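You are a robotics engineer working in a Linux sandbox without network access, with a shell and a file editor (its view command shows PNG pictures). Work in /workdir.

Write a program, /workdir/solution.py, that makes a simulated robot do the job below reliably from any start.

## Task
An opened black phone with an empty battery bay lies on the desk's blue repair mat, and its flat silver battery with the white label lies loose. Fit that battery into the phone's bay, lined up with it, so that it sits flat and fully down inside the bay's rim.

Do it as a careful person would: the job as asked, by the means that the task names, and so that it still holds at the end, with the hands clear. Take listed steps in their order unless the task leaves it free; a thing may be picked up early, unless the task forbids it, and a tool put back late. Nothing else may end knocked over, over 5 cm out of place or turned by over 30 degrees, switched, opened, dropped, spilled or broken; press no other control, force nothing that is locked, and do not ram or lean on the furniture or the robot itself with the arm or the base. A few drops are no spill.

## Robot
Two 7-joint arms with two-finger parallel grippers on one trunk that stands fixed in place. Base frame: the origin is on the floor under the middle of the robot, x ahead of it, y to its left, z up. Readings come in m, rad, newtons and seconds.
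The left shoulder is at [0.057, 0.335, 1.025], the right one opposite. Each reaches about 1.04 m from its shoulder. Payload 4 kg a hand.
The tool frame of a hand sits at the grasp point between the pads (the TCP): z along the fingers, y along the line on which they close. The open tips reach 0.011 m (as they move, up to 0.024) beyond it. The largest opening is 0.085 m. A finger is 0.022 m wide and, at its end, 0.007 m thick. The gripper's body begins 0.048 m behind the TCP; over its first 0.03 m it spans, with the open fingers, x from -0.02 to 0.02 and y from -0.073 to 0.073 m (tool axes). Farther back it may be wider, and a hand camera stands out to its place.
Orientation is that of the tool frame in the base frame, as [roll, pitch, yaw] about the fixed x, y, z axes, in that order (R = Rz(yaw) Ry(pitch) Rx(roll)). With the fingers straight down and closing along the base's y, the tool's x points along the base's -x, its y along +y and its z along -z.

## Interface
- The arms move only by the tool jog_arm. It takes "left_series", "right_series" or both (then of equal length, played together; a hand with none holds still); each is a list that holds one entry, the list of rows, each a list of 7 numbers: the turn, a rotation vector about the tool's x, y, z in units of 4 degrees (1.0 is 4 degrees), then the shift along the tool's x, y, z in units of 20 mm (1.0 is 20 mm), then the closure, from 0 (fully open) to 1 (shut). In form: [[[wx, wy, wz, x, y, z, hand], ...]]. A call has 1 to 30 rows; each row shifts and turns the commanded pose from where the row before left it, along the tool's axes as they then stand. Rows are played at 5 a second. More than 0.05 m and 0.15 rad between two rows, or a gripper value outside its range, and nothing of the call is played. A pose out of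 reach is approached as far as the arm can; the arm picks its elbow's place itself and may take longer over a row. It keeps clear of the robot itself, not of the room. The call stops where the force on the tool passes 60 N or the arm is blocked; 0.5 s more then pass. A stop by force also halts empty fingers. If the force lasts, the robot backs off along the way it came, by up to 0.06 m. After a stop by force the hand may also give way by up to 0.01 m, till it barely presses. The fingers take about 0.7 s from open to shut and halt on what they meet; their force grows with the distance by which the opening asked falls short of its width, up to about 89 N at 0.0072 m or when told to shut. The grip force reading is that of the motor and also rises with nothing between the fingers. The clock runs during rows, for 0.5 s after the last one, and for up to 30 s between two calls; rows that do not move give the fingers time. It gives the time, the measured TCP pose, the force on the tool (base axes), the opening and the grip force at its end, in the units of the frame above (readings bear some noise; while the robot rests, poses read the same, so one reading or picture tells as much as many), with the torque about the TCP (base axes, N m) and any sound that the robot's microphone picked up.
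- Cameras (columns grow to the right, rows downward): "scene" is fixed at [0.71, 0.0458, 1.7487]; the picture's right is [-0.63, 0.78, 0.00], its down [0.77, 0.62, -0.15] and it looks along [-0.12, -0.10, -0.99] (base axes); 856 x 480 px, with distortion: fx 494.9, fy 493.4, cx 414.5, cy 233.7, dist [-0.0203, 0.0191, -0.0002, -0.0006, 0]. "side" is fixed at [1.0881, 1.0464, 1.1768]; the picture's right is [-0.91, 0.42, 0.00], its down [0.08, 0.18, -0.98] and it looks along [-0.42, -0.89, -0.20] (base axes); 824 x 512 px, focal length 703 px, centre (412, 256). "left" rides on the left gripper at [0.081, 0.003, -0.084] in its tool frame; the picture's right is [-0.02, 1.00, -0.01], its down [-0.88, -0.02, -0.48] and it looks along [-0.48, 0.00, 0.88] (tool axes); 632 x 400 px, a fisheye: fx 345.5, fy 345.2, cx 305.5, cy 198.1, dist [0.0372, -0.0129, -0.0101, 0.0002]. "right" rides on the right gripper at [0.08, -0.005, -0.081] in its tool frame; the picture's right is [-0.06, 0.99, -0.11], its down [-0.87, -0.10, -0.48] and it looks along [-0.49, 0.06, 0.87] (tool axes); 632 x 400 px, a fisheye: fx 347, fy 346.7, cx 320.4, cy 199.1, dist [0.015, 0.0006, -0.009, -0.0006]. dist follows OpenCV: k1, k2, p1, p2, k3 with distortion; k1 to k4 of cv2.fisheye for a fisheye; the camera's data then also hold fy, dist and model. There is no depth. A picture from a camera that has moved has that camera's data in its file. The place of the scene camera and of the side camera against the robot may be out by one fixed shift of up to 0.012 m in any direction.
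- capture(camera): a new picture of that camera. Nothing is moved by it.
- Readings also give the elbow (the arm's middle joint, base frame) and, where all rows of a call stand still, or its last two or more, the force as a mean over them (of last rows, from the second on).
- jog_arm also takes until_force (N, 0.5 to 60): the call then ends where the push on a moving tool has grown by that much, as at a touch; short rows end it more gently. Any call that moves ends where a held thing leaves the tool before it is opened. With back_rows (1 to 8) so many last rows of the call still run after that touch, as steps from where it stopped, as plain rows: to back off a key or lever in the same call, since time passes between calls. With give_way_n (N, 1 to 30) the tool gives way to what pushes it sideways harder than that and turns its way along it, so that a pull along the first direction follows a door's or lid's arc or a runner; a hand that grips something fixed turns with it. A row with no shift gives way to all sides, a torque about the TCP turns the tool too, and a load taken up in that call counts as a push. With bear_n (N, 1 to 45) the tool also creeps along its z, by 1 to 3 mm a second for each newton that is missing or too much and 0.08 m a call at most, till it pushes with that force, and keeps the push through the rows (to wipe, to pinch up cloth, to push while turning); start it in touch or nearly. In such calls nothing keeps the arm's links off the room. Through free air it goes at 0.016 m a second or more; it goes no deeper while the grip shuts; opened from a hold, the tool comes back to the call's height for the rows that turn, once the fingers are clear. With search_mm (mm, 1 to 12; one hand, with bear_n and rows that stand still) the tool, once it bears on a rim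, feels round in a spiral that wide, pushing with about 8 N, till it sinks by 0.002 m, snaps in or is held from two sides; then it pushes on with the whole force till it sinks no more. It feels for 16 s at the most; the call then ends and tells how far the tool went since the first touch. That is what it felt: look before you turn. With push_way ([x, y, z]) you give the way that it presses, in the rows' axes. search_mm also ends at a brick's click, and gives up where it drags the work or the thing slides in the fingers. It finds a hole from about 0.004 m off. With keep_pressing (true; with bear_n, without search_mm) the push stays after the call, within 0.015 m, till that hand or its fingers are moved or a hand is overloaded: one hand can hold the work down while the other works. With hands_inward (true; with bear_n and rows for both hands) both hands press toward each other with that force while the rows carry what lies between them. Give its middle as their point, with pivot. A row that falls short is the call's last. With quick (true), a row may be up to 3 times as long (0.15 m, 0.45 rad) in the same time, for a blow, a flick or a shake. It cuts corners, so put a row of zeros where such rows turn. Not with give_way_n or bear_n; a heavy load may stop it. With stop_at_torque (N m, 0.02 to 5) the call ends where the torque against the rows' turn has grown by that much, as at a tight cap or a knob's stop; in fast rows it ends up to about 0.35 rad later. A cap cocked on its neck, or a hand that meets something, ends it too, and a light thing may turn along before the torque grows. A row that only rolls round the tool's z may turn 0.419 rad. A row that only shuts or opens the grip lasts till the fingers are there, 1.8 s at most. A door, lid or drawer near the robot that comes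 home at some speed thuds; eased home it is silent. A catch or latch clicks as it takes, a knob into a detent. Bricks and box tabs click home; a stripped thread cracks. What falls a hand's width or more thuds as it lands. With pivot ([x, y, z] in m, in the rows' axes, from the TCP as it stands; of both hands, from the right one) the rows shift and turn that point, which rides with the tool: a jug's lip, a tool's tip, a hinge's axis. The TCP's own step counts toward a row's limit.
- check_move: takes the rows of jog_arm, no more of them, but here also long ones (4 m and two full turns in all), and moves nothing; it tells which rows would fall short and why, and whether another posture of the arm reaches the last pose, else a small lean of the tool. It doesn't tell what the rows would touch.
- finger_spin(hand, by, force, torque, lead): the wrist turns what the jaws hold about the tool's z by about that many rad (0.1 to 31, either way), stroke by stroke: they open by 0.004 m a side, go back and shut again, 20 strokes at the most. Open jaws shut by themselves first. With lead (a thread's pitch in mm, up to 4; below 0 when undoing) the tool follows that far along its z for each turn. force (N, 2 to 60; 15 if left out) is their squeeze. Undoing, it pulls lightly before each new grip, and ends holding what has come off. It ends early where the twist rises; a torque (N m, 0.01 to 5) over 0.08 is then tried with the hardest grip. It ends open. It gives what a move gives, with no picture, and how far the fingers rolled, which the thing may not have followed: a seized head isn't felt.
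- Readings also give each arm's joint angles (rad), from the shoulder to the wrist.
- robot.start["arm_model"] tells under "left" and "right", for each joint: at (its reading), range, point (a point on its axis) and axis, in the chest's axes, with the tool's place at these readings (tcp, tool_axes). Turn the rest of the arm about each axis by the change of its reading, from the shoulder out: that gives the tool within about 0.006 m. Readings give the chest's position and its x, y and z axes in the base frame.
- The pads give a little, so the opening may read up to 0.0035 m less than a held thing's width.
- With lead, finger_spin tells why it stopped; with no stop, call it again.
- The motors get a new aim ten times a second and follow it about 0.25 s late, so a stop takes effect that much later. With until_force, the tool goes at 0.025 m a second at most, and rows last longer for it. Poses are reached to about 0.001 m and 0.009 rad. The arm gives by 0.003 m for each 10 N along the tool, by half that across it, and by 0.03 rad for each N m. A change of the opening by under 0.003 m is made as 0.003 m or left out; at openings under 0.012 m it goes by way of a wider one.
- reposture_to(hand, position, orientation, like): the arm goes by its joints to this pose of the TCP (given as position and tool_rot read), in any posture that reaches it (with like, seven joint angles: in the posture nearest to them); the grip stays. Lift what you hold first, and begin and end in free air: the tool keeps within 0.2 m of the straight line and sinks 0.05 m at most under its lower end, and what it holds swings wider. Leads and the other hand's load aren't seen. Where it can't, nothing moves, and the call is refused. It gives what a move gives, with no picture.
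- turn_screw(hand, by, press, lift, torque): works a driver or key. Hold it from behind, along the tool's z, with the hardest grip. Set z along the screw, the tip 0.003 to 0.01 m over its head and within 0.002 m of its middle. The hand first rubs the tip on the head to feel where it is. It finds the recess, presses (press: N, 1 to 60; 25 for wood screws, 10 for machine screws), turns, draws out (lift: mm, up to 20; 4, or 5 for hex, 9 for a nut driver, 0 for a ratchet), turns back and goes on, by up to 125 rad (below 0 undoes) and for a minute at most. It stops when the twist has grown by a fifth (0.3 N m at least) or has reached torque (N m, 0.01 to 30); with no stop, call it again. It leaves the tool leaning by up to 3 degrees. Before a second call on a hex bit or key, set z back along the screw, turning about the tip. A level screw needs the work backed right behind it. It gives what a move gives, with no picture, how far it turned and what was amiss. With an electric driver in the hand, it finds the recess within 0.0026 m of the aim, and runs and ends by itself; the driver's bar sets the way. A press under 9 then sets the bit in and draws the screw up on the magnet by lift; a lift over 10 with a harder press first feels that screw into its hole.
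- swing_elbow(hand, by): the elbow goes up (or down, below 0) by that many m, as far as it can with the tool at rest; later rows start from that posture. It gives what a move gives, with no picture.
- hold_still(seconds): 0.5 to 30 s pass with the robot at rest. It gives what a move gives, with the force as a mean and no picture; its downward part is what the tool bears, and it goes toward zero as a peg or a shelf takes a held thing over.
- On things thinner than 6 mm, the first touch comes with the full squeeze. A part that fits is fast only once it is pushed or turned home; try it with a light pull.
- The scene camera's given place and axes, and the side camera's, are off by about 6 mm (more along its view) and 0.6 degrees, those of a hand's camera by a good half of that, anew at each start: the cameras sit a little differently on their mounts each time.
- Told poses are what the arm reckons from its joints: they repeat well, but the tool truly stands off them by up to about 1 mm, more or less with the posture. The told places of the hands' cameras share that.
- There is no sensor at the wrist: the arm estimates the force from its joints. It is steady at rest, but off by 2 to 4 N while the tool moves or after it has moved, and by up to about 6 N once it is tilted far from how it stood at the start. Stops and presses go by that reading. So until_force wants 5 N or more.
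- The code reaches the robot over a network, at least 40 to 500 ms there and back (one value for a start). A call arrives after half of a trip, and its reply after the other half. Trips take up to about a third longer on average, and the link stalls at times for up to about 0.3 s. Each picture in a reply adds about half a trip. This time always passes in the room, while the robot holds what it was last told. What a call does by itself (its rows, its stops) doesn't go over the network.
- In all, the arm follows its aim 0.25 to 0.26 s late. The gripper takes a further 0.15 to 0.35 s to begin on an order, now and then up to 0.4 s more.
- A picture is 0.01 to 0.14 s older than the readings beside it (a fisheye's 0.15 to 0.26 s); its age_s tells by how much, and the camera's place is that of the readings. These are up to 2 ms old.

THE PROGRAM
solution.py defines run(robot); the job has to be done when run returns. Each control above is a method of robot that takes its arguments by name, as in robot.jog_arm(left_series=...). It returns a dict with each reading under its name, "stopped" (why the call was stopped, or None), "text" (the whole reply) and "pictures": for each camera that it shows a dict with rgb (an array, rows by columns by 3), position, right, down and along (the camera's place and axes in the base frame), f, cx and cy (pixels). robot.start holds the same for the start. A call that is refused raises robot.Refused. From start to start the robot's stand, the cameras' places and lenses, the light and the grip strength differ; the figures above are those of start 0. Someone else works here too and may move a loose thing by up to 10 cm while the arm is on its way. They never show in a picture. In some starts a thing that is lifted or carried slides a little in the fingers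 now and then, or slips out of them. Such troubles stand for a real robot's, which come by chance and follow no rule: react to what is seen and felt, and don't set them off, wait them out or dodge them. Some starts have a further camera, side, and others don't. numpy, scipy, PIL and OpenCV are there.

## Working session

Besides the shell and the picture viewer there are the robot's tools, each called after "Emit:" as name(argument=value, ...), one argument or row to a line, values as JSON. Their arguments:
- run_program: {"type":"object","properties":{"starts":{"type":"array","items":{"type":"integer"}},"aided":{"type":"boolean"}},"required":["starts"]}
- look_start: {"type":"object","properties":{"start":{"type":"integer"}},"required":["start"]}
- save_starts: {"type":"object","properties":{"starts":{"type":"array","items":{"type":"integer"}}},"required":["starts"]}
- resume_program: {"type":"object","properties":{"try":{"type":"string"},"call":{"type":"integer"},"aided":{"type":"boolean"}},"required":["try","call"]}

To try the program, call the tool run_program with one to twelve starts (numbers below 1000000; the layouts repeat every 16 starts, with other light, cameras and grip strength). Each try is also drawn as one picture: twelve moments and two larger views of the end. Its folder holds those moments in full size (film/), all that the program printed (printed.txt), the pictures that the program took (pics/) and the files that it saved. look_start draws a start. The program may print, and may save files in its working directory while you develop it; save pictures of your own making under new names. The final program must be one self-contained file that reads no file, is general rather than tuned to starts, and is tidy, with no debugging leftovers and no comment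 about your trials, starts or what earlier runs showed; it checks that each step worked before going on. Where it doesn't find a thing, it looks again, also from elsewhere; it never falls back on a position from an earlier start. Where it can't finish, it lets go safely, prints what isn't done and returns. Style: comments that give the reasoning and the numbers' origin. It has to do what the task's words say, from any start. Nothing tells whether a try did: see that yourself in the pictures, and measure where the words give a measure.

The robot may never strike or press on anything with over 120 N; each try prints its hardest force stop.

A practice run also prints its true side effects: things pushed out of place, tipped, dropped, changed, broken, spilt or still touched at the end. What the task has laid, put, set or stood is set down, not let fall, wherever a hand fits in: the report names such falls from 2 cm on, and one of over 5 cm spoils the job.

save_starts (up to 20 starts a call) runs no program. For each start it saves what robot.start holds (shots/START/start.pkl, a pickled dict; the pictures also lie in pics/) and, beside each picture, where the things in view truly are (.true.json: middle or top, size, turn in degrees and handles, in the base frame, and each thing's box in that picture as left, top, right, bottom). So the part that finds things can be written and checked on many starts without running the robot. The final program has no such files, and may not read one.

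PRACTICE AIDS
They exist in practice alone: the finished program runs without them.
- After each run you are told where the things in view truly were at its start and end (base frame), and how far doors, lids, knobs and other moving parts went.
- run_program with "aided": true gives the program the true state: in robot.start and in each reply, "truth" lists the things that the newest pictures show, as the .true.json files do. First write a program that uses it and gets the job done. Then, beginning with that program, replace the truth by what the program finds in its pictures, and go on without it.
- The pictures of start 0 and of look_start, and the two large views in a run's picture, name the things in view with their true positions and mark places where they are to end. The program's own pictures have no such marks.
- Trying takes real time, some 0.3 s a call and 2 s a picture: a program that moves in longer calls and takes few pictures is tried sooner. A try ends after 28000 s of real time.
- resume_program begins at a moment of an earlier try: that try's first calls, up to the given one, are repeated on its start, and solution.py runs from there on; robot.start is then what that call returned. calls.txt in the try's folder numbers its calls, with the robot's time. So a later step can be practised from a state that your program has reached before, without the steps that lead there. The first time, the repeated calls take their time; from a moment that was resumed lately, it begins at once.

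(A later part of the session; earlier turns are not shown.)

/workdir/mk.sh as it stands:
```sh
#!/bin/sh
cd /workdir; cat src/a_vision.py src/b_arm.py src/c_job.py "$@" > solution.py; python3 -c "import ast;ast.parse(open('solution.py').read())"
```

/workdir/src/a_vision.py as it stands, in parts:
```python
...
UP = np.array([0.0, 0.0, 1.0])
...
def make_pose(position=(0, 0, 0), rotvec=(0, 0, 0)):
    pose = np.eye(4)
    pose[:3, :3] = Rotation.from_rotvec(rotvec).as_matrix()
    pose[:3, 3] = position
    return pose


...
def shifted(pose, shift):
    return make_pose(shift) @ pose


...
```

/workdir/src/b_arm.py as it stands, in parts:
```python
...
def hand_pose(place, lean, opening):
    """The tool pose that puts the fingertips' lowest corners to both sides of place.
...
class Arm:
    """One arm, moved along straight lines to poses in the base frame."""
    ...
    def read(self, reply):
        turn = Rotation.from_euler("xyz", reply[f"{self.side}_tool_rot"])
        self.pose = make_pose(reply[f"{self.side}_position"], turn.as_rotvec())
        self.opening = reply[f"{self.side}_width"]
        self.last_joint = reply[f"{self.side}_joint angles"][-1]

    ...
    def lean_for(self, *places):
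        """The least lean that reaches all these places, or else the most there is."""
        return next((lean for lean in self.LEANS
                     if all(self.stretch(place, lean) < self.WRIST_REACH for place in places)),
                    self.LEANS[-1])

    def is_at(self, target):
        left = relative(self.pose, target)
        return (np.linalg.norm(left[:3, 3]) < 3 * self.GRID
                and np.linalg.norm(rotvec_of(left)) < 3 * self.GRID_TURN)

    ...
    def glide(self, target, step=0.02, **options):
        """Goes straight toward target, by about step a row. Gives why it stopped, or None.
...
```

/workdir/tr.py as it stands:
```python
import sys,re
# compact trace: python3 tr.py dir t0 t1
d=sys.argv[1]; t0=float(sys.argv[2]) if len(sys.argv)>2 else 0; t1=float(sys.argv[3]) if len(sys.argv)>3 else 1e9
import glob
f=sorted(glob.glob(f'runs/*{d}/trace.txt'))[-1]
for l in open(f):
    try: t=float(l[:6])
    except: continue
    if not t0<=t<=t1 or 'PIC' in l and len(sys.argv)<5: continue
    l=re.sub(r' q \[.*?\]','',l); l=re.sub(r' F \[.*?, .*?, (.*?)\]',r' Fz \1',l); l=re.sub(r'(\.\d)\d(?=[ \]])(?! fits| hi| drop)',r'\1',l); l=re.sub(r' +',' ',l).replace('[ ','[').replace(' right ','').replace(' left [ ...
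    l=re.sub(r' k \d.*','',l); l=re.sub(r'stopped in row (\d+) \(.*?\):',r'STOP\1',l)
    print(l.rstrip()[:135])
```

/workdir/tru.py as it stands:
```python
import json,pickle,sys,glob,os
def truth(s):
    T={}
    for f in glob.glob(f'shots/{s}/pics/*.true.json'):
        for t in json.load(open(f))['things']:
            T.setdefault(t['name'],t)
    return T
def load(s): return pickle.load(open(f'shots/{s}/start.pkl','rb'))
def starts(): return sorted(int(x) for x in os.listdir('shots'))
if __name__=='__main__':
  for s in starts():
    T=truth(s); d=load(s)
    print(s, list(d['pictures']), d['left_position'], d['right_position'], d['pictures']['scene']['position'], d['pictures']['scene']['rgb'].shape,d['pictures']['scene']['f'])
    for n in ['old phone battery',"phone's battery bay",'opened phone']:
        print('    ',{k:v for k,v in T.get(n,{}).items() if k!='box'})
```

Emit:
run_program(
  starts=[304,305,306,307,308,311],
)

```text
start 304: the program ran to its end; ended at 52 s after 31 calls; force stops 0; side effects: none; picture: runs/012_start304/film.png
truly, at the start (base frame, m): old phone battery middle [0.864, 0.088, 0.82], turned -136.0 degrees; phone's battery bay top [0.729, 0.007, 0.819], turned -136.0 degrees; computer mouse middle [0.556, -0.246, 0.833], turned -131.0 degrees; curved paper cutting middle [0.58, -0.155, 0.817], its own corners [[0.566, -0.143, 0.817], [0.561, -0.145, 0.817], [0.59, -0.173, 0.817], [0.599, -0.161, 0.817]], 100% lying open; mouse pad middle [0.555, -0.277, 0.815], turned -136.0 degrees; plastic pry sheet middle [0.621, -0.197, 0.817], its own corners [[0.625, -0.164, 0.817], [0.588, -0.196, 0.817], [0.637, -0.241, 0.817], [0.665, -0.201, 0.817]], 100% lying open; pointed paper cutting middle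 [0.61, -0.263, 0.817], its own corners [[0.601, -0.251, 0.817], [0.591, -0.261, 0.817], [0.624, -0.271, 0.817], [0.624, -0.27, 0.817]], 100% lying open; long paper cutting middle [0.668, -0.205, 0.816], its own corners [[0.666, -0.165, 0.814], [0.648, -0.241, 0.817], [0.66, -0.239, 0.817], [0.684, -0.181, 0.814]], 100% lying open; yellow-capped screwdriver middle [0.668, -0.085, 0.821], turned 157.0 degrees; bamboo toothbrush middle [0.704, -0.117, 0.824], turned -17.0 degrees; green screwdriver middle [0.7, -0.128, 0.821], turned 160.0 degrees; mouse cord middle [0.58, -0.421, 0.822]; opened phone middle [0.737, 0.015, 0.822], turned -136.0 degrees; front camera module middle [0.799, -0.189, 0.819], turned -86.0 degrees
truly, at the end (base frame, m): old phone battery middle [0.729, 0.007, 0.822], turned -136.0 degrees; phone's battery bay top [0.729, 0.007, 0.819], turned -136.0 degrees; opened phone middle [0.737, 0.015, 0.822], turned -136.0 degrees; yellow-capped screwdriver middle [0.668, -0.085, 0.821], turned 157.0 degrees; cased phone middle [0.876, -0.079, 0.896], turned -134.0 degrees; bamboo toothbrush middle [0.704, -0.117, 0.824], turned -17.0 degrees; green screwdriver middle [0.7, -0.128, 0.821], turned 160.0 degrees; silicone repair mat middle [0.89, -0.01, 0.819], turned -134.0 degrees; column clamp knob middle [0.905, -0.142, 0.982], turned to 0.0 degrees (shut 0.0, open 90.0); bubble wrap sleeve middle [0.964, -0.002, 0.874], its own corners [[0.921, 0.06, 0.819], [0.897, -0.037, 0.819], [1.004, -0.063, 0.931], [1.028, 0.034, 0.932]], 76% lying open; microscope focus block middle [0.957, -0.089, 1.004], slid to -0.0003 (shut -0.088, open 0.104); front camera module middle [0.799, -0.189, 0.819], turned -86.0 degrees; focus knob middle [0.967, -0.078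, 0.981], turned to -6.5 degrees (shut -108.0, open 360.0); long paper cutting middle [0.668, -0.205, 0.816], its own corners [[0.666, -0.165, 0.814], [0.648, -0.241, 0.817], [0.66, -0.239, 0.817], [0.684, -0.181, 0.814]], 100% lying open; curved paper cutting middle [0.58, -0.155, 0.817], its own corners [[0.566, -0.143, 0.817], [0.561, -0.145, 0.817], [0.59, -0.173, 0.817], [0.599, -0.161, 0.817]], 100% lying open; SIM card middle [0.805, -0.205, 0.817], turned -114.0 degrees
truly, parts that move: column clamp knob turns from 0 (shut) to 90 (open) degrees: 0 at the start, 0 to 0 on the way, 0 at the end; microscope focus block slides from -88 (shut) to 104 (open) mm: -0.1 at the start, -0.3 to -0.1 on the way, -0.3 at the end; focus knob turns from -108 (shut) to 360 (open) degrees: -3.1 at the start, -6.5 to -3.1 on the way, -6.5 at the end; left desk drawer slides from 0 (shut) to 322 (open) mm: 0 at the start, 0 to 0 on the way, 0 at the end
The battery sits flat and fully down in the phone's bay.
rel [ 0.55 -0.31  2.75 -0.21 -0.13  0.05] k 1.034 drop -3.8 ['pick_up', 'insert']

start 305: the program ran to its end; ended at 76 s after 46 calls; force stops 0; side effects: none; picture: runs/012_start305/film.png
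truly, at the start (base frame, m): old phone battery middle [0.841, 0.082, 0.823], turned -134.0 degrees; phone's battery bay top [0.706, -0.004, 0.823], turned -134.0 degrees; computer mouse middle [0.538, -0.265, 0.837], turned -130.0 degrees; mouse wheel middle [0.558, -0.282, 0.84], turned to -0.0 degrees (shut 0.0, open 360.0); curved paper cutting middle [0.56, -0.172, 0.82], its own corners [[0.545, -0.16, 0.82], [0.541, -0.163, 0.82], [0.57, -0.19, 0.82], [0.579, -0.178, 0.82]], 100% lying open; mouse pad middle [0.538, -0.297, 0.818], turned -134.0 degrees; plastic pry sheet middle [0.603, -0.214, 0.82], its own corners [[0.606, -0.18, 0.82], [0.569, -0.214, 0.82], [0.62, -0.258, 0.82], [0.647, -0.217, 0.82]], 100% lying open; pointed paper cutting middle [0.593, -0.281, 0.82], its own corners [[0.583, -0.269, 0.82], [0.574, -0.28, 0.82], [0.607, -0.289, 0.82], [0.608, -0.287, 0.82]], 100% lying open; long paper cutting middle [0.65, -0.22, 0.819], its own corners [[0.647, -0.18, 0.817], [0.631, -0.257, 0.82], [0.643, -0.255, 0.82], [0.666, -0.196, 0.817]], 100% lying open; yellow-capped screwdriver middle [0.648, -0.099, 0.825], turned 158.0 degrees; green screwdriver middle [0.681, -0.142, 0.825], turned 161.0 degrees; bamboo toothbrush middle [0.685, -0.13, 0.827], turned -16.0 degrees; mouse cord middle [0.567, -0.442, 0.825]; front camera module middle [0.783, -0.201, 0.822], turned -84.0 degrees; laptop's Space key middle [0.757, -0.413, 0.894], slid to -0.0 (shut 0.0, open 0.002); laptop middle [0.74, -0.426, 0.885], turned -134.0 degrees
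truly, at the end (base frame, m): old phone battery middle [0.707, -0.005, 0.826], turned -134.0 degrees; phone's battery bay top [0.708, -0.006, 0.823], turned -134.0 degrees; opened phone middle [0.716, 0.002, 0.826], turned -134.0 degrees; yellow-capped screwdriver middle [0.648, -0.099, 0.825], turned 158.0 degrees; cased phone middle [0.858, -0.088, 0.9], turned -132.0 degrees; bamboo toothbrush middle [0.685, -0.13, 0.827], turned -16.0 degrees; green screwdriver middle [0.681, -0.142, 0.825], turned 161.0 degrees; silicone repair mat middle [0.87, -0.017, 0.823], turned -133.0 degrees; column clamp knob middle [0.889, -0.15, 0.988], turned to 0.0 degrees (shut 0.0, open 90.0); front camera module middle [0.783, -0.201, 0.822], turned -84.0 degrees; bubble wrap sleeve middle [0.945, -0.007, 0.878], its own corners [[0.9, 0.055, 0.822], [0.878, -0.044, 0.822], [0.988, -0.069, 0.936], [1.009, 0.03, 0.937]], 76% lying open; microscope focus block middle [0.94, -0.096, 1.009], slid to -0.0004 (shut -0.089, open 0.105); focus knob middle [0.95, -0.085, 0.987], turned to -14.4 degrees (shut -108.0, open 360.0); long paper cutting middle [0.65, -0.22, 0.819], its own corners [[0.647, -0.18, 0.817], [0.631, -0.257, 0.82], [0.643, -0.255, 0.82], [0.666, -0.196, 0.817]], 100% lying open; curved paper cutting middle [0.56, -0.172, 0.82], its own corners [[0.545, -0.16, 0.82], [0.541, -0.163, 0.82], [0.57, -0.19, 0.82], [0.579, -0.178, 0.82]], 100% lying open; SIM card middle [0.79, -0.217, 0.82], turned -112.0 degrees
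truly, parts that move: mouse wheel turns from 0 (shut) to 360 (open) degrees: -0 at the start, -0 to -0 on the way, -0 at the end; laptop's Space key slides from 0 (shut) to 2 (open) mm: -0 at the start, -0 to -0 on the way, -0 at the end; column clamp knob turns from 0 (shut) to 90 (open) degrees: 0 at the start, 0 to 0 on the way, 0 at the end; microscope focus block slides from -89 (shut) to 105 (open) mm: -0.1 at the start, -0.4 to -0.1 on the way, -0.4 at the end; focus knob turns from -108 (shut) to 360 (open) degrees: -3.1 at the start, -14.4 to -3.1 on the way, -14.4 at the end; left desk drawer slides from 0 (shut) to 326 (open) mm: 0 at the start, 0 to 0 on the way, 0 at the end
Looking again, as the arm stopped in row 9 (right hand): the held thing left the tool; the commanded pose is now the measured one.
Looking again, as the arm stopped in row 9 (right hand): the held thing left the tool; the commanded pose is now the measured one.
The battery sits flat and fully down in the phone's bay.
rel [ 0.63  0.77  2.75 -0.3  -0.07 -0.1 ] k 1.041 drop -2.1 ['pick_up', 'pick_up', 'slide_home']

start 306: the program ran to its end; ended at 63 s after 33 calls; force stops 0; side effects: none; picture: runs/012_start306/film.png
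truly, at the start (base frame, m): old phone battery middle [0.812, 0.017, 0.839], turned -137.0 degrees; phone's battery bay top [0.671, -0.064, 0.839], turned -137.0 degrees; curved paper cutting middle [0.513, -0.228, 0.836], its own corners [[0.499, -0.215, 0.836], [0.494, -0.217, 0.836], [0.523, -0.247, 0.836], [0.533, -0.235, 0.836]], 100% lying open; computer mouse middle [0.487, -0.322, 0.853], turned -133.0 degrees; mouse wheel middle [0.506, -0.34, 0.856], turned to 0.0 degrees (shut 0.0, open 360.0); plastic pry sheet middle [0.555, -0.273, 0.836], its own corners [[0.56, -0.238, 0.836], [0.521, -0.271, 0.836], [0.57, -0.318, 0.836], [0.6, -0.278, 0.836]], 100% lying open; yellow-capped screwdriver middle [0.606, -0.157, 0.841], turned 155.0 degrees; mouse pad middle [0.485, -0.354, 0.834], turned -137.0 degrees; pointed paper cutting middle [0.542, -0.34, 0.836], its own corners [[0.532, -0.328, 0.836], [0.522, -0.338, 0.836], [0.556, -0.349, 0.836], [0.557, -0.348, 0.836]], 100% lying open; long paper cutting middle [0.603, -0.282, 0.835], its own corners [[0.602, -0.24, 0.832], [0.582, -0.318, 0.836], [0.594, -0.317, 0.836], [0.62, -0.257, 0.833]], 100% lying open; bamboo toothbrush middle [0.643, -0.191, 0.843], turned -18.0 degrees; green screwdriver middle [0.638, -0.203, 0.84], turned 159.0 degrees; opened phone middle [0.679, -0.056, 0.841], turned -137.0 degrees; front camera module middle [0.739, -0.268, 0.838], turned -87.0 degrees; SIM card middle [0.745, -0.285, 0.836], turned -115.0 degrees; cased phone middle [0.822, -0.156, 0.917], turned -135.0 degrees
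truly, at the end (base frame, m): old phone battery middle [0.671, -0.064, 0.841], turned -137.0 degrees; phone's battery bay top [0.671, -0.064, 0.839], turned -137.0 degrees; opened phone middle [0.679, -0.055, 0.841], turned -137.0 degrees; yellow-capped screwdriver middle [0.606, -0.157, 0.841], turned 155.0 degrees; cased phone middle [0.822, -0.156, 0.917], turned -135.0 degrees; bamboo toothbrush middle [0.643, -0.191, 0.843], turned -18.0 degrees; green screwdriver middle [0.638, -0.203, 0.84], turned 159.0 degrees; silicone repair mat middle [0.837, -0.085, 0.838], turned -135.0 degrees; column clamp knob middle [0.85, -0.222, 1.007], turned to 0.0 degrees (shut 0.0, open 90.0); front camera module middle [0.739, -0.268, 0.838], turned -87.0 degrees; bubble wrap sleeve middle [0.914, -0.078, 0.895], its own corners [[0.871, -0.013, 0.838], [0.844, -0.113, 0.838], [0.955, -0.143, 0.954], [0.981, -0.043, 0.955]], 76% lying open; long paper cutting middle [0.603, -0.282, 0.835], its own corners [[0.602, -0.24, 0.832], [0.582, -0.318, 0.836], [0.594, -0.317, 0.836], [0.62, -0.257, 0.833]], 100% lying open; curved paper cutting middle [0.513, -0.228, 0.836], its own corners [[0.499, -0.215, 0.836], [0.494, -0.217, 0.836], [0.523, -0.247, 0.836], [0.533, -0.235, 0.836]], 100% lying open; microscope focus block middle [0.904, -0.168, 1.029], slid to -0.0003 (shut -0.091, open 0.108); focus knob middle [0.916, -0.157, 1.006], turned to -9.9 degrees (shut -108.0, open 360.0); SIM card middle [0.745, -0.285, 0.836], turned -115.0 degrees
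truly, parts that move: mouse wheel turns from 0 (shut) to 360 (open) degrees: 0 at the start, 0 to 0 on the way, 0 at the end; column clamp knob turns from 0 (shut) to 90 (open) degrees: 0 at the start, 0 to 0 on the way, 0 at the end; microscope focus block slides from -91 (shut) to 108 (open) mm: -0.1 at the start, -0.3 to -0.1 on the way, -0.3 at the end; focus knob turns from -108 (shut) to 360 (open) degrees: -3.5 at the start, -9.9 to -3.5 on the way, -9.9 at the end; left desk drawer slides from 0 (shut) to 333 (open) mm: 0 at the start, 0 to 0 on the way, 0 at the end
The battery sits flat and fully down in the phone's bay.
rel [ 0.3  -0.11  2.82 -0.21 -0.03  0.26] k 1.064 drop -4.5 ['pick_up', 'insert']

start 307: the program ran to its end; ended at 94 s after 75 calls; force stops 0; side effects: none; picture: runs/012_start307/film.png
truly, at the start (base frame, m): old phone battery middle [0.874, 0.001, 0.84], turned -139.0 degrees; phone's battery bay top [0.729, -0.074, 0.84], turned -139.0 degrees; computer mouse middle [0.534, -0.324, 0.854], turned -135.0 degrees; mouse wheel middle [0.553, -0.343, 0.858], turned to 0.0 degrees (shut 0.0, open 360.0); curved paper cutting middle [0.565, -0.231, 0.837], its own corners [[0.551, -0.218, 0.837], [0.546, -0.22, 0.837], [0.574, -0.251, 0.837], [0.584, -0.239, 0.837]], 100% lying open; mouse pad middle [0.531, -0.356, 0.835], turned -139.0 degrees; plastic pry sheet middle [0.604, -0.278, 0.837], its own corners [[0.61, -0.244, 0.837], [0.57, -0.274, 0.837], [0.618, -0.324, 0.837], [0.649, -0.285, 0.837]], 100% lying open; pointed paper cutting middle [0.589, -0.345, 0.837], its own corners [[0.579, -0.332, 0.837], [0.569, -0.342, 0.837], [0.602, -0.354, 0.837], [0.603, -0.353, 0.837]], 100% lying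 open; long paper cutting middle [0.652, -0.289, 0.836], its own corners [[0.653, -0.247, 0.834], [0.629, -0.324, 0.837], [0.642, -0.323, 0.837], [0.67, -0.265, 0.834]], 100% lying open; yellow-capped screwdriver middle [0.661, -0.165, 0.842], turned 153.0 degrees; mouse cord middle [0.547, -0.506, 0.842]; green screwdriver middle [0.691, -0.212, 0.842], turned 156.0 degrees; bamboo toothbrush middle [0.695, -0.2, 0.845], turned -21.0 degrees; opened phone middle [0.738, -0.066, 0.843], turned -139.0 degrees
truly, at the end (base frame, m): old phone battery middle [0.874, 0.001, 0.84], turned -139.0 degrees; phone's battery bay top [0.729, -0.074, 0.84], turned -139.0 degrees; opened phone middle [0.738, -0.066, 0.843], turned -139.0 degrees; silicone repair mat middle [0.895, -0.102, 0.84], turned -138.0 degrees; cased phone middle [0.876, -0.173, 0.922], turned -137.0 degrees; bubble wrap sleeve middle [0.971, -0.099, 0.896], its own corners [[0.932, -0.032, 0.839], [0.9, -0.131, 0.839], [1.009, -0.165, 0.956], [1.04, -0.067, 0.956]], 76% lying open; phone back cover middle [1.0, 0.024, 0.842], turned -139.0 degrees; flux bottle cap middle [0.972, -0.178, 0.891], turned -139.0 degrees; red and black screwdriver middle [0.899, -0.054, 0.724], turned -51.0 degrees; black sanding block middle [0.875, -0.062, 0.722], turned -139.0 degrees; SIM tray middle [1.002, 0.046, 0.84], turned -150.0 degrees; flux bottle middle [0.972, -0.178, 0.869], turned -139.0 degrees; yellow-capped screwdriver middle [0.661, -0.165, 0.842], turned 153.0 degrees; focus knob middle [0.97, -0.178, 1.008], turned to -4.6 degrees (shut -108.0, open 360.0); bamboo toothbrush middle [0.695, -0.2, 0.845], turned -21.0 degrees; white tool tray middle [0.901, -0.063, 0.723], turned -139.0 degrees
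truly, parts that move: mouse wheel turns from 0 (shut) to 360 (open) degrees: 0 at the start, 0 to 0 on the way, 0 at the end; column clamp knob turns from 0 (shut) to 90 (open) degrees: 0 at the start, 0 to 0 on the way, 0 at the end; microscope focus block slides from -91 (shut) to 108 (open) mm: -0.2 at the start, -0.2 to -0.2 on the way, -0.2 at the end; focus knob turns from -108 (shut) to 360 (open) degrees: -4.6 at the start, -4.6 to -4.6 on the way, -4.6 at the end
Looking again, as the arm does not reach its place.
Looking again, as the arm does not reach its place.
Looking again, as the arm does not reach its place.
Looking again, as the arm does not reach its place.
Looking again, as the arm does not reach its place.
Looking again, as the arm does not reach its place.
Looking again, as the arm does not reach its place.
Looking again, as the arm does not reach its place.
Looking again, as the arm does not reach its place.
Looking again, as the arm does not reach its place.
Looking again, as the arm does not reach its place.
Looking again, as the arm does not reach its place.
Looking again, as the arm does not reach its place.
Looking again, as the arm does not reach its place.
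Not done: the battery is not fitted into the phone's bay, as it would not go in after many attempts.
rel [154.78 -48.97  -0.96  -0.1    0.26   0.52] k 1.067 drop 0.0 []

start 308: the program ran to its end; ended at 53 s after 32 calls; force stops 0; side effects: none; picture: runs/012_start308/film.png
truly, at the start (base frame, m): old phone battery middle [0.83, 0.014, 0.737], turned -134.0 degrees; phone's battery bay top [0.712, -0.063, 0.737], turned -134.0 degrees; computer mouse middle [0.566, -0.294, 0.749], turned -130.0 degrees; mouse pad middle [0.566, -0.322, 0.733], turned -134.0 degrees; curved paper cutting middle [0.584, -0.212, 0.734], its own corners [[0.571, -0.202, 0.734], [0.567, -0.204, 0.734], [0.594, -0.228, 0.734], [0.601, -0.217, 0.734]], 100% lying open; pointed paper cutting middle [0.614, -0.307, 0.734], its own corners [[0.605, -0.297, 0.734], [0.597, -0.307, 0.734], [0.627, -0.314, 0.734], [0.627, -0.313, 0.734]], 100% lying open; plastic pry sheet middle [0.622, -0.249, 0.734], its own corners [[0.625, -0.219, 0.734], [0.592, -0.249, 0.734], [0.638, -0.287, 0.734], [0.661, -0.251, 0.734]], 100% lying open; long paper cutting middle [0.664, -0.254, 0.733], its own corners [[0.661, -0.218, 0.731], [0.648, -0.287, 0.734], [0.658, -0.285, 0.734], [0.678, -0.232, 0.732]], 100% lying open; mouse cord middle [0.596, -0.449, 0.739]; yellow-capped screwdriver middle [0.661, -0.147, 0.739], turned 159.0 degrees; green screwdriver middle [0.691, -0.184, 0.738], turned 162.0 degrees; laptop's Del key middle [0.691, -0.495, 0.8], slid to -0.0 (shut 0.0, open 0.001); laptop's Menu key middle [0.704, -0.481, 0.8], slid to -0.0 (shut 0.0, open 0.001); bamboo toothbrush middle [0.694, -0.174, 0.741], turned -15.0 degrees; laptop's Left key middle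 [0.678, -0.509, 0.8], slid to -0.0 (shut 0.0, open 0.001); laptop's AltGr key middle [0.718, -0.467, 0.8], slid to -0.0 (shut 0.0, open 0.001)
truly, at the end (base frame, m): old phone battery middle [0.705, -0.055, 0.739], turned -137.0 degrees; phone's battery bay top [0.705, -0.056, 0.737], turned -137.0 degrees; opened phone middle [0.713, -0.049, 0.739], turned -137.0 degrees; yellow-capped screwdriver middle [0.661, -0.147, 0.739], turned 159.0 degrees; cased phone middle [0.846, -0.135, 0.805], turned -132.0 degrees; bamboo toothbrush middle [0.694, -0.174, 0.741], turned -15.0 degrees; green screwdriver middle [0.691, -0.184, 0.738], turned 162.0 degrees; silicone repair mat middle [0.857, -0.073, 0.737], turned -132.0 degrees; column clamp knob middle [0.874, -0.191, 0.882], turned to 0.0 degrees (shut 0.0, open 90.0); microscope focus block middle [0.918, -0.142, 0.901], slid to -0.0003 (shut -0.079, open 0.093); focus knob middle [0.928, -0.132, 0.881], turned to -3.6 degrees (shut -108.0, open 360.0); bubble wrap sleeve middle [0.922, -0.064, 0.786], its own corners [[0.883, -0.01, 0.736], [0.864, -0.097, 0.736], [0.961, -0.118, 0.836], [0.979, -0.03, 0.837]], 77% lying open; front camera module middle [0.781, -0.236, 0.736], turned -84.0 degrees; curved paper cutting middle [0.584, -0.212, 0.734], its own corners [[0.571, -0.202, 0.734], [0.567, -0.204, 0.734], [0.594, -0.228, 0.734], [0.601, -0.217, 0.734]], 100% lying open; long paper cutting middle [0.664, -0.254, 0.733], its own corners [[0.661, -0.218, 0.731], [0.648, -0.287, 0.734], [0.658, -0.285, 0.734], [0.678, -0.232, 0.732]], 100% lying open; plastic pry sheet middle [0.622, -0.249, 0.734], its own corners [[0.625, -0.219, 0.734], [0.592, -0.249, 0.734], [0.638, -0.287, 0.734], [0.661, -0.251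, 0.734]], 100% lying open
truly, parts that move: laptop's Del key slides from 0 (shut) to 1 (open) mm: -0 at the start, -0 to -0 on the way, -0 at the end; laptop's Menu key slides from 0 (shut) to 1 (open) mm: -0 at the start, -0 to -0 on the way, -0 at the end; laptop's Left key slides from 0 (shut) to 1 (open) mm: -0 at the start, -0 to -0 on the way, -0 at the end; laptop's AltGr key slides from 0 (shut) to 1 (open) mm: -0 at the start, -0 to -0 on the way, -0 at the end; column clamp knob turns from 0 (shut) to 90 (open) degrees: 0 at the start, 0 to 0 on the way, 0 at the end; microscope focus block slides from -79 (shut) to 93 (open) mm: -0.1 at the start, -0.3 to -0.1 on the way, -0.3 at the end; focus knob turns from -108 (shut) to 360 (open) degrees: -3.4 at the start, -3.6 to -3.4 on the way, -3.6 at the end; left desk drawer slides from 0 (shut) to 288 (open) mm: 0 at the start, 0 to 0 on the way, 0 at the end
Looking again, as the battery has slipped.
The battery sits flat and fully down in the phone's bay.
rel [ 1.22  0.66  2.46 -0.1   0.07  0.55] k 0.921 drop 0.2 ['pick_up', 'insert']

start 311: the program ran to its end; ended at 55 s after 32 calls; force stops 0; side effects: none; picture: runs/012_start311/film.png
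truly, at the start (base frame, m): old phone battery middle [0.604, 0.615, 0.831], turned -97.0 degrees; phone's battery bay top [0.549, 0.466, 0.831], turned -97.0 degrees; computer mouse middle [0.574, 0.159, 0.845], turned -93.0 degrees; mouse wheel middle [0.6, 0.157, 0.848], turned to 0.0 degrees (shut 0.0, open 360.0); mouse pad middle [0.593, 0.134, 0.827], turned -97.0 degrees; opened phone middle [0.551, 0.477, 0.834], turned -97.0 degrees; curved paper cutting middle [0.535, 0.245, 0.828], its own corners [[0.516, 0.246, 0.828], [0.514, 0.241, 0.828], [0.554, 0.237, 0.828], [0.554, 0.252, 0.828]], 100% lying open; pointed paper cutting middle [0.626, 0.181, 0.828], its own corners [[0.611, 0.183, 0.828], [0.611, 0.168, 0.828], [0.642, 0.184, 0.828], [0.642, 0.185, 0.828]], 100% lying open; yellow-capped screwdriver middle [0.56, 0.356, 0.833], turned -165.0 degrees; plastic pry sheet middle [0.594, 0.238, 0.828], its own corners [[0.576, 0.266, 0.828], [0.567, 0.218, 0.828], [0.634, 0.213, 0.828], [0.631, 0.262, 0.828]], 100% lying open; cased phone middle [0.719, 0.491, 0.911], turned -95.0 degrees; mouse cord middle [0.703, 0.036, 0.833]; bamboo toothbrush middle [0.608, 0.353, 0.835], turned 22.0 degrees; glass dish middle [0.648, -0.166, 0.839], turned -97.0 degrees; column clamp knob middle [0.781, 0.46, 0.995], turned to 0.0 degrees (shut 0.0, open 90.0); green screwdriver middle [0.612, 0.342, 0.833], turned -161.0 degrees
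truly, at the end (base frame, m): old phone battery middle [0.549, 0.466, 0.834], turned -96.0 degrees; phone's battery bay top [0.549, 0.466, 0.831], turned -97.0 degrees; opened phone middle [0.551, 0.477, 0.834], turned -97.0 degrees; yellow-capped screwdriver middle [0.56, 0.356, 0.833], turned -165.0 degrees; cased phone middle [0.719, 0.491, 0.911], turned -95.0 degrees; bamboo toothbrush middle [0.608, 0.353, 0.835], turned 22.0 degrees; green screwdriver middle [0.612, 0.342, 0.833], turned -161.0 degrees; chip middle [0.692, 0.435, 0.829], turned -97.0 degrees; silicone repair mat middle [0.687, 0.555, 0.831], turned -95.0 degrees; column clamp knob middle [0.782, 0.46, 0.995], turned to 0.0 degrees (shut 0.0, open 90.0); bubble wrap sleeve middle [0.74, 0.607, 0.886], its own corners [[0.667, 0.629, 0.83], [0.709, 0.538, 0.83], [0.81, 0.584, 0.943], [0.768, 0.676, 0.944]], 77% lying open; front camera module middle [0.728, 0.357, 0.83], turned -47.0 degrees; microscope focus block middle [0.789, 0.534, 1.017], slid to -0.0003 (shut -0.089, open 0.105); focus knob middle [0.791, 0.549, 0.994], turned to -9.3 degrees (shut -108.0, open 360.0); long paper cutting middle [0.635, 0.261, 0.827], its own corners [[0.608, 0.292, 0.825], [0.643, 0.221, 0.828], [0.651, 0.23, 0.828], [0.633, 0.29, 0.825]], 100% lying open; curved paper cutting middle [0.535, 0.245, 0.828], its own corners [[0.516, 0.246, 0.828], [0.514, 0.241, 0.828], [0.554, 0.237, 0.828], [0.554, 0.252, 0.828]], 100% lying open
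truly, parts that move: mouse wheel turns from 0 (shut) to 360 (open) degrees: 0 at the start, 0 to 0 on the way, 0 at the end; column clamp knob turns from 0 (shut) to 90 (open) degrees: 0 at the start, 0 to 0 on the way, 0 at the end; microscope focus block slides from -89 (shut) to 105 (open) mm: -0.1 at the start, -0.3 to -0.1 on the way, -0.3 at the end; focus knob turns from -108 (shut) to 360 (open) degrees: -3.2 at the start, -9.3 to -3.2 on the way, -9.3 at the end; left desk drawer slides from 0 (shut) to 324 (open) mm: 0 at the start, 0 to 0 on the way, 0 at the end
The battery sits flat and fully down in the phone's bay.
rel [ 0.19 -0.04  2.85 -0.1  -0.01  0.45] k 1.038 drop -3.4 ['pick_up', 'insert']
```

```bash
cd /workdir; sed -n 1,26p runs/012_start307/trace.txt | grep -v PIC | tr -s ' ' | cut -c1-150; echo; python3 tr.py start308 20 46; python3 tr.py start305 15 66 | grep -v "^ *[0-9.]* > \(let_go\|free_hand\)"
```

```text
 0.0 #-1 left [ 431.2 159.3 1062.8 179.97 0. 179.97] w 85.1 g 0.0 F [0.0, 0.0, 0.0] q [1.5 0.2 1.4 2.5] 
 0.0 #0 right [ 395.7 -234.8 1146.6 179.91 0.11 -179.91] w 85.1 g 0.0 F [0.0, 0.0, 0.0] q [1.5 0.4 1.7 2.4] 
 0.0 > survey
 6.3 #2 right [ 396. -234.8 1146.3 179.91 -0.4 40.91] w 85.1 g 0.1 F [-1.7, 0.1, 0.6] q [1.5 0.1 1.6 0.4] 
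 6.3 > take_stock
 11.5 #3 right [ 730.2 -78.6 979.8 -179.97 -24.69 41.02] w 85.1 g 0.0 F [1.0, -0.7, 0.9] q [1.1 0.6 1. 0.1] 
 11.5 phone [725.13 -66.69 837.17 0. -0.24 40.56] sup 0.98 fits 49 rel [154.78 -49.07 3.4 -0. 0.24 0.5 ] misfit 96.22 hi 3.4
 14.1 #5 right [726.9 -64.2 888. 179.91 -24.98 40.62] w 85.1 g 0.0 F [0.8, -0.5, -1.4] q [1.2 0.7 0.8 0. ] 
 14.1 phone [724.77 -66.8 837.79 -0.03 -0.25 40.56] sup 0.98 fits 2 rel [155.12 -49.23 2.74 0.03 0.25 0.5 ] misfit 96.44 hi 2.8
 16.2 #7 right [ 820.3 -27.7 888.3 -179.97 -32.09 40.91] w 85.1 g 0.1 F [1.0, -1.9, 0.7] q [ 0.8 1.4 1.1 -0.1] 
 17.1 #8 right [ 820.9 -27.5 888.6 -179.97 -32.09 40.91] w 85.1 g 0.1 F [0.8, -2.4, 0.3] q [ 0.8 1.4 1.1 -0.1] 
 17.1 !! take_stock Setback('the arm does not reach its place')
 17.1 > free_hand
 17.1 > let_go
 18.0 #9 right [821.2 -28.1 896.7 179.91 -32.09 40.91] w 85.1 g 0.1 F [2.2, -1.5, -0.3] q [ 0.8 1.4 1.1 -0. ] 
 18.0 > take_stock
 20.2 #10 right [726.2 -64.7 888.3 179.98 -25.27 40.28] w 85.1 g 0.1 F [3.9, -0.8, 2.0] q [ 1.2 1.4 1.2 -0.3] 
 20.2 phone [724.86 -66.41 839.24 0.01 -0.2 40.55] sup 0.98 fits 2 rel [154.79 -49.43 -0.92 -0.01 0.2 0.51] misfit 96.88 hi -0.7
 22.1 #12 right [ 820.5 -27.3 889.4 -179.56 -31.97 40.62] w 85.1 g 0.0 F [1.0, -0.7, 1.5] q [ 0.8 1.4 1.1 -0. ] 
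 22.8 #13 right [ 821.6 -27.1 889.4 -179.56 -31.97 40.62] w 85.1 g 0.1 F [0.5, -1.1, 1.7] q [ 0.8 1.4 1.1 -0. ] 
 22.8 !! take_stock Setback('the arm does not reach its place')
 22.8 > free_hand

 22.2 #10[829.1 15.4 752.6 -179.9 -28.0 46.2] w 73.7 g 0.1 Fz 1.0 STOP17 the force on the tool changed by as much as was asked; the com
 22.2 battery [827.4 14.2 734.0 0.0 -0.1 46.3] sup 1.00 fits 2 in hand [-10.4 -0.4 15.4 -179.9 -27.9 -0.0]
 23.7 #12[828. 14.1 756.7 -179.9 -27.7 46.1] w 73.7 g 0.2 Fz -1.8
 26.2 #13[827. 14.6 757. 179.9 -27.7 46.2] w 58.3 g 71.0 Fz -1.0
 26.2 > carry
 28.0 #14[828. 14.4 772.3 -179.9 -27.6 46.2] w 58.3 g 70.5 Fz -3.2
 28.0 battery [826.5 16.2 748.9 0.0 0.2 46.3] sup 1.00 fits 2 in hand [-10.4 -2.3 20.8 -179.9 -27.8 -0.1 ]
 31.5 #16[709.9 -64.2 772.7 -179.9 -27.6 46.2] w 58.3 g 70.9 Fz -2.4
 31.5 > insert
 31.5 battery [708.4 -62.5 749.3 -0.0 0.2 46.3] sup 1.00 fits 2 in hand [-10.6 -2.1 20.7 180. -27.8 -0.1]
 31.5 battery [708.4 -62.5 749.3 -0.0 0.2 46.3] sup 1.00 fits 2 in hand [-10.6 -2.1 20.7 -179.9 -27.8 -0.1]
 31.5 phone [709.1 -62.6 734.0 -0.0 0.1 46.2] sup 0.93 fits 2 rel [-0.4 0.5 15.3 0.0 0.0 0.1] misfit 0.59 hi 16.7
 32.8 #18[711.2 -64.5 772.2 -179.9 -27.6 46.2] w 58.3 g 70.7 Fz -2.7
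 34.0 #19[710. -64.2 772.2 179.9 -27.7 46.1] w 58.3 g 70.3 Fz -1.6
 35.4 #20[710.7 -64.6 766.6 179.9 -27.7 46.1] w 49.3 g 0.0 Fz 0.3 STOP6 the held thing left the tool; the commanded pose is now the mea
 36.5 #21[710.6 -64.8 767.9 179.9 -27.7 46.1] w 51.9 g 0.0 Fz 0.0
 36.5 !! insert Setback('the battery has slipped')
 36.5 > free_hand
 36.5 > let_go
 38.4 #23[710.6 -64.8 767.9 179.9 -27.7 46.1] w 73.9 g 0.2 Fz 0.0
 39.8 #24[710.4 -64.6 782.6 179.9 -27.7 46.1] w 73.9 g 0.1 Fz -2.2
 39.8 > take_stock
 40.9 #25[710.1 -61.7 786.8 179.9 -24.9 46.0] w 73.9 g 0.1 Fz -1.3
 40.9 battery [702.3 -54.4 736.5 0. 0.1 43.2] sup 1.00 fits 27 in hand [-21.2 -10.7 45.5 178.7 -25.0 3.1]
 40.9 phone [701.9 -55.6 734.2 0.0 0.2 42.5] sup 0.98 fits 17 rel [1.1 0.6 2.2 -0.0 -0.1 0.6] misfit 1.07 hi 2.6
 40.9 battery [702.3 -54.4 736.5 -0. 0.1 43.2] sup 1.00 fits 2 in hand [-21.2 -10.7 45.5 178.7 -25.0 3.1]
 40.9 > press
 44.0 #27[702.7 -54.2 774.6 179.9 -24.9 43.4] w 28.4 g 0.0 Fz 0.2
 15.3 #7[832.3 82.3 869.5 179.7 -34.8 45.6] w 82.4 g 0.0 Fz 0.3
 15.3 battery [839.0 79.2 817.2 0.0 0.3 45.5] sup 1.00 fits 18 in hand [-27.7 6.7 44.3 -179.7 -35.2 -0.1]
 15.3 > pick_up
 17.6 #9[840.2 81. 846.2 179.6 -35.9 45.6] w 82.4 g 0.0 Fz 2.1
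 20.8 #10[841. 80.6 835.7 179.9 -36.0 45.6] w 82.4 g 0.5 Fz 5.2 STOP13 the force on the tool changed by as much as was asked; the comma
 20.8 battery [839.5 79.2 817.3 0.4 0.3 45.6] sup 1.00 fits 2 in hand [-12.4 -0.0 13.6 -179.4 -36.4 -0.0]
 22.3 #12[838. 78.2 840.1 179.7 -36.1 45.6] w 82.4 g 0.1 Fz 1.5
 23.4 #13[837.5 78.3 841.9 179.7 -36.1 45.6] w 82.4 g 0.1 Fz 1.2
 25.4 #14[837.5 78.2 842. 179.9 -36.1 45.6] w 66.4 g 33.0 Fz 1.2
 25.4 > carry
 27.3 #15[837.4 77.7 858.9 179.9 -35.9 45.6] w 66.4 g 32.6 Fz 0.8
 27.3 battery [839.4 78.6 836.2 0.1 0.4 45.5] sup 1.00 fits 2 in hand [-11.5 0.7 19.5 -179.7 -36.3 -0.0]
 29.5 #17[757.5 28. 859.6 179.6 -36.3 45.6] w 60.0 g 0.1 Fz 2.6 STOP9 the held thing left the tool; the commanded pose is now the measu
 29.5 !! carry Setback('the arm STOP9 the held thing left the tool; the commanded pose is now the measured one')
 31.1 #18[757.6 28. 859.8 179.6 -36.3 45.7] w 82.0 g 0.1 Fz 2.6
 32.5 #19[756.9 28. 874.3 179.6 -36.3 45.7] w 82.0 g 0.1 Fz 1.0
 32.5 > take_stock
 34.3 #20[705.9 -5.7 871.4 179.9 -24.8 45.4] w 82.0 g 0.1 Fz 2.0
 34.3 battery [763.0 50.7 829.1 -0.1 0.9 46.8] sup 1.00 fits 26 in hand [55.1 1.0 72.0 -179.4 -25.7 -1.6]
 34.3 phone [704.4 -6.8 819.9 0.1 0.1 45.5] sup 0.99 fits 2 rel [82.1 -1.4 9.3 -0.3 0.8 1.3] misfit 53.09 hi 9.8
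 36.8 #22[764.8 53. 871.1 -179.7 -25.3 46.8] w 82.0 g 0.1 Fz 0.1
 36.8 battery [762.6 51.1 829.2 -0.1 0.7 46.9] sup 1.00 fits 2 in hand [-20.4 -0.1 36.6 179.7 -26.1 0.0]
 36.8 > pick_up
 38.5 #24[766.5 55. 857.4 -179.9 -24.6 46.9] w 82.0 g 0.0 Fz 1.8
 43.5 #25[765.6 55.2 835.2 179.9 -24.6 46.9] w 82.4 g 0.2 Fz 3.6 STOP22 the force on the tool changed by as much as was asked; the comm
 43.5 battery [763.1 51.0 829.3 0.1 0.8 46.6] sup 1.00 fits 2 in hand [-6.7 1.0 3.3 -179.9 -25.5 0.3]
 45.4 #27[765.1 53. 850.1 179.9 -24.6 46.9] w 82.0 g 0.1 Fz -0.9
 47.2 #28[765.6 53. 850.4 179.9 -24.6 46.9] w 66.4 g 32.6 Fz 0.0
 47.2 > carry
 48.6 #29[765.7 52.6 856.6 -179.9 -24.6 46.9] w 66.4 g 32.9 Fz -2.1
 48.6 battery [764.3 49.9 836.3 1.3 0.2 45.5] sup 1.00 fits 2 in hand [-11.0 0.8 17.2 -179.3 -24.9 1.6]
 51.1 #31[705.3 -3.8 856.4 179.9 -24.8 46.9] w 60.4 g 0.7 Fz 2.7 STOP9 the held thing left the tool; the commanded pose is now the meas
 51.1 !! carry Setback('the arm STOP9 the held thing left the tool; the commanded pose is now the measured one')
 52.7 #32[705.4 -3.8 856.4 179.9 -24.8 46.9] w 82.0 g 0.1 Fz 2.5
 54.0 #33[705.2 -3.3 871.8 179.9 -24.8 46.9] w 82.4 g 0.0 Fz -0.1
 54.0 > take_stock
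 54.0 battery [702.9 -6.8 825.2 4.5 0.1 45.3] sup 1.00 fits 2 in hand [-23.3 0.7 40.4 -176.1 -25.0 1.7]
 54.0 phone [705.2 -9.0 819.9 0.2 0.3 45.5] sup 0.96 fits 2 rel [-0.0 3.1 5.3 4.3 -0.1 -0.2] misfit 2.73 hi 7.6
 54.0 battery [702.9 -6.8 825.3 4.5 0.1 45.3] sup 1.00 fits 2 in hand [-23.3 0.7 40.4 -176.1 -25.0 1.8 ]
 54.0 > slide_home
 54.0 > press
 56.1 #35[703.1 -7.4 863. -179.9 -24.9 45.3] w 32.4 g 0.0 Fz 1.4
 59.4 #36[704. -7.8 857.2 -179.9 -25.2 45.3] w 32.4 g 0.3 Fz 2.3 STOP14 the force on the tool changed by as much as was asked; the comm
 61.1 #37[705.4 -9.9 853.2 -179.9 -24.9 45.4] w 32.4 g 0.0 Fz 3.3
 62.5 #38[704.9 -10. 866.3 179.9 -24.9 45.3] w 32.4 g 0.0 Fz -1.5
 62.5 > take_stock
 64.3 #39[707.4 -7.3 871.2 179.9 -25.0 46.0] w 82.4 g 0.0 Fz 0.4
 64.3 battery [705.2 -7.6 822.6 0.1 0.1 45.4] sup 1.00 fits 2 in hand [-22.1 -1.4 43.2 179.9 -25.1 0.5]
 64.3 phone [705.2 -8.6 819.9 0.2 0.1 45.5] sup 0.92 fits 2 rel [0.6 0.7 2.7 -0.0 0.0 -0.0] misfit 0.66 hi 2.7
 64.3 battery [705.2 -7.6 822.6 0.1 0.1 45.4] sup 1.00 fits 2 in hand [-22.1 -1.4 43.2 179.9 -25.1 0.5]
 64.3 > press
```

```bash
cd /workdir; cat > src/x_exp.py <<'E'


def run(robot):
    np.set_printoptions(suppress=True, precision=3)
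    A = Arm(robot, 'right'); m = robot.start.get('arm_model')
    print(robot.start['text'][:250]); print(robot.start['right_joint angles'], robot.start['right_elbow'])
    B = make_pose((0.874, 0.001, 0.837), np.radians(41) * UP)
    tgt = hand_pose(shifted(B, 0.03 * UP), A.lean_for(B), 0.067)
    jog = robot.jog_arm
    class W:
        def jog_arm(s, **k):
            c = robot.check_move(**k); print('CHECK', list(c), c['text'][:500]); r = jog(**k); print(r['right_joint angles'], r['right_elbow'], r['right_position']); return r
    A.robot = W()
    A.glide(tgt)
    r = robot.swing_elbow(hand='right', by=0.2); A.read(r); print('SW', r['text'][:150], r['right_joint angles'], r['right_elbow'], r['right_position'], r['time_s'])
    A.glide(tgt); print(A.is_at(tgt))
E
./mk.sh src/x_exp.py; python3 - <<'E'
from tru import *
import numpy as np
for s in range(16):
    d=load(s); h='left' if s in(7,11) else 'right'; print(s,d[h+'_joint angles'],np.round(d[h+'_elbow'],2))
for h in('left','right'): print(np.round(load(3)['arm_model'][h]['range'],2).tolist())
E
```

```text
0 [0.024, 0.267, -0.546, 1.393, 0.138, 1.518, 2.58] [ 0.17 -0.33  1.43]
1 [-0.096, 0.234, -0.625, 1.408, 0.136, 1.541, 2.62] [ 0.15 -0.34  1.43]
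2 [-0.023, 0.304, -0.62, 1.511, 0.178, 1.382, 2.532] [ 0.18 -0.34  1.43]
3 [-0.237, 0.22, -0.728, 1.567, 0.147, 1.412, 2.639] [ 0.14 -0.36  1.44]
4 [-0.456, 0.538, -1.107, 1.452, 0.48, 1.443, 2.487] [ 0.24 -0.43  1.39]
5 [-0.443, 0.778, -1.077, 1.388, 0.682, 1.372, 2.501] [ 0.32 -0.46  1.33]
6 [0.037, 0.604, -0.642, 1.344, 0.36, 1.311, 2.456] [ 0.3  -0.33  1.37]
7 [-0.058, 0.138, 0.504, 1.401, -0.066, 1.62, -2.59] [0.12 0.34 1.44]
8 [-0.288, 0.531, -0.967, 1.346, 0.433, 1.482, 2.494] [ 0.26 -0.4   1.39]
9 [-0.375, 0.759, -0.998, 1.335, 0.63, 1.375, 2.532] [ 0.32 -0.44  1.33]
10 [-0.592, 0.649, -1.361, 1.517, 0.635, 1.487, 2.361] [ 0.26 -0.48  1.36]
11 [-0.016, 0.284, 0.609, 1.724, -0.173, 1.189, -2.47] [0.18 0.34 1.43]
12 [-0.101, 0.524, -0.74, 1.318, 0.347, 1.429, 2.524] [ 0.26 -0.36  1.39]
13 [-0.372, 0.576, -1.073, 1.436, 0.506, 1.424, 2.436] [ 0.27 -0.42  1.38]
14 [-0.394, 0.429, -0.864, 1.513, 0.33, 1.351, 2.646] [ 0.22 -0.4   1.41]
15 [-0.679, 0.333, -1.339, 1.518, 0.325, 1.543, 2.485] [ 0.16 -0.42  1.42]
[[-3.05, 3.05], [-2.2, 2.2], [-3.05, 3.05], [0.03, 2.53], [-3.05, 3.05], [-2.04, 2.04], [-3.05, 3.05]]
[[-3.05, 3.05], [-2.2, 2.2], [-3.05, 3.05], [0.03, 2.53], [-3.05, 3.05], [-2.04, 2.04], [-3.05, 3.05]]
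```

Emit:
resume_program(
  try="012_start307",
  call=7,
)

```text
start 307: the program ran to its end; ended at 19 s after 5 calls; force stops 0; side effects: none; picture: runs/013_start307/film.png
truly, at the start (base frame, m): old phone battery middle [0.874, 0.001, 0.84], turned -139.0 degrees; phone's battery bay top [0.729, -0.074, 0.84], turned -139.0 degrees; computer mouse middle [0.534, -0.324, 0.854], turned -135.0 degrees; mouse wheel middle [0.553, -0.343, 0.858], turned to 0.0 degrees (shut 0.0, open 360.0); curved paper cutting middle [0.565, -0.231, 0.837], its own corners [[0.551, -0.218, 0.837], [0.546, -0.22, 0.837], [0.574, -0.251, 0.837], [0.584, -0.239, 0.837]], 100% lying open; mouse pad middle [0.531, -0.356, 0.835], turned -139.0 degrees; plastic pry sheet middle [0.604, -0.278, 0.837], its own corners [[0.61, -0.244, 0.837], [0.57, -0.274, 0.837], [0.618, -0.324, 0.837], [0.649, -0.285, 0.837]], 100% lying open; pointed paper cutting middle [0.589, -0.345, 0.837], its own corners [[0.579, -0.332, 0.837], [0.569, -0.342, 0.837], [0.602, -0.354, 0.837], [0.603, -0.353, 0.837]], 100% lying open; long paper cutting middle [0.652, -0.289, 0.836], its own corners [[0.653, -0.247, 0.834], [0.629, -0.324, 0.837], [0.642, -0.323, 0.837], [0.67, -0.265, 0.834]], 100% lying open; yellow-capped screwdriver middle [0.661, -0.165, 0.842], turned 153.0 degrees; mouse cord middle [0.547, -0.506, 0.842]; green screwdriver middle [0.691, -0.212, 0.842], turned 156.0 degrees; bamboo toothbrush middle [0.695, -0.2, 0.845], turned -21.0 degrees; opened phone middle [0.738, -0.066, 0.843], turned -139.0 degrees
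truly, at the end (base frame, m): old phone battery middle [0.874, 0.001, 0.84], turned -139.0 degrees; phone's battery bay top [0.729, -0.074, 0.84], turned -139.0 degrees; opened phone middle [0.738, -0.066, 0.843], turned -139.0 degrees; silicone repair mat middle [0.895, -0.102, 0.84], turned -138.0 degrees; cased phone middle [0.876, -0.173, 0.922], turned -137.0 degrees; bubble wrap sleeve middle [0.971, -0.099, 0.896], its own corners [[0.932, -0.032, 0.839], [0.9, -0.131, 0.839], [1.009, -0.165, 0.956], [1.04, -0.067, 0.956]], 76% lying open; red and black screwdriver middle [0.899, -0.054, 0.724], turned -51.0 degrees; chip middle [0.815, -0.197, 0.838], turned -139.0 degrees; black sanding block middle [0.875, -0.062, 0.722], turned -139.0 degrees; white tool tray middle [0.901, -0.063, 0.723], turned -139.0 degrees; phone back cover middle [1.0, 0.024, 0.842], turned -139.0 degrees; blunt opening lever middle [0.921, -0.051, 0.718], turned -49.0 degrees; microphone middle [0.805, -0.221, 0.838], turned -129.0 degrees; SIM tray middle [1.002, 0.046, 0.84], turned -150.0 degrees; steel tweezers middle [0.934, -0.048, 0.721], turned -49.0 degrees; yellow-capped screwdriver middle [0.661, -0.165, 0.842], turned 153.0 degrees
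truly, parts that move: mouse wheel turns from 0 (shut) to 360 (open) degrees: 0 at the start, 0 to 0 on the way, 0 at the end; column clamp knob turns from 0 (shut) to 90 (open) degrees: 0 at the start, 0 to 0 on the way, 0 at the end; microscope focus block slides from -91 (shut) to 108 (open) mm: -0.2 at the start, -0.2 to -0.2 on the way, -0.2 at the end; focus knob turns from -108 (shut) to 360 (open) degrees: -4.6 at the start, -4.6 to -4.6 on the way, -4.6 at the end
time_s: 16.2
left_position: [0.4312, 0.1594, 1.0629]
left_tool_rot: [3.141, 0.0, 3.141]
left_ft_force: [0.5, -0.1, 0.8]
left_torque: [0.12, 0.1, -0.04]
left_width: 0.0851
left_grip_force: 0.1
left_joint angles: [-0.04, 0.3, -0.635, 1.51, 0.18, 1.389,
[3.06, -1.363, 1.642, 0.841, 1.398, 1.098, -0.052] [0.47, -0.352, 1.1181]
CHECK ['stopped', 'text', 'right hand would fall short', 'pictures'] right hand would fall short: row 1, 2, 3 (row 1: joint 1 at its end (1 is at the shoulder); short by 0.019 m and 0.017 rad; another posture of the arm reaches the last pose)
[3.061, -1.375, 1.613, 0.836, 1.426, 1.112, -0.052] [0.4709, -0.351, 1.1131] [0.8208, -0.0273, 0.8888]
SW time_s: 18.1
left_position: [0.4313, 0.1594, 1.0628]
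left_tool_rot: [3.141, 0.0, 3.141]
left_ft_force: [0.5, -0.2, 0.9]
left_torque: [0.14, 0.09, -0.0 [3.061, -1.358, 1.66, 0.838, 1.381, 1.087, -0.049] [0.4691, -0.351, 1.12] [0.8209, -0.0274, 0.889] 18.1
CHECK ['stopped', 'text', 'right hand would fall short', 'pictures'] right hand would fall short: row 1, 2, 3 (row 1: joint 1 at its end (1 is at the shoulder); short by 0.019 m and 0.017 rad; another posture of the arm reaches the last pose)
[3.065, -1.358, 1.658, 0.827, 1.379, 1.091, -0.042] [0.47, -0.3489, 1.1201] [0.822, -0.0271, 0.8889]
False
```

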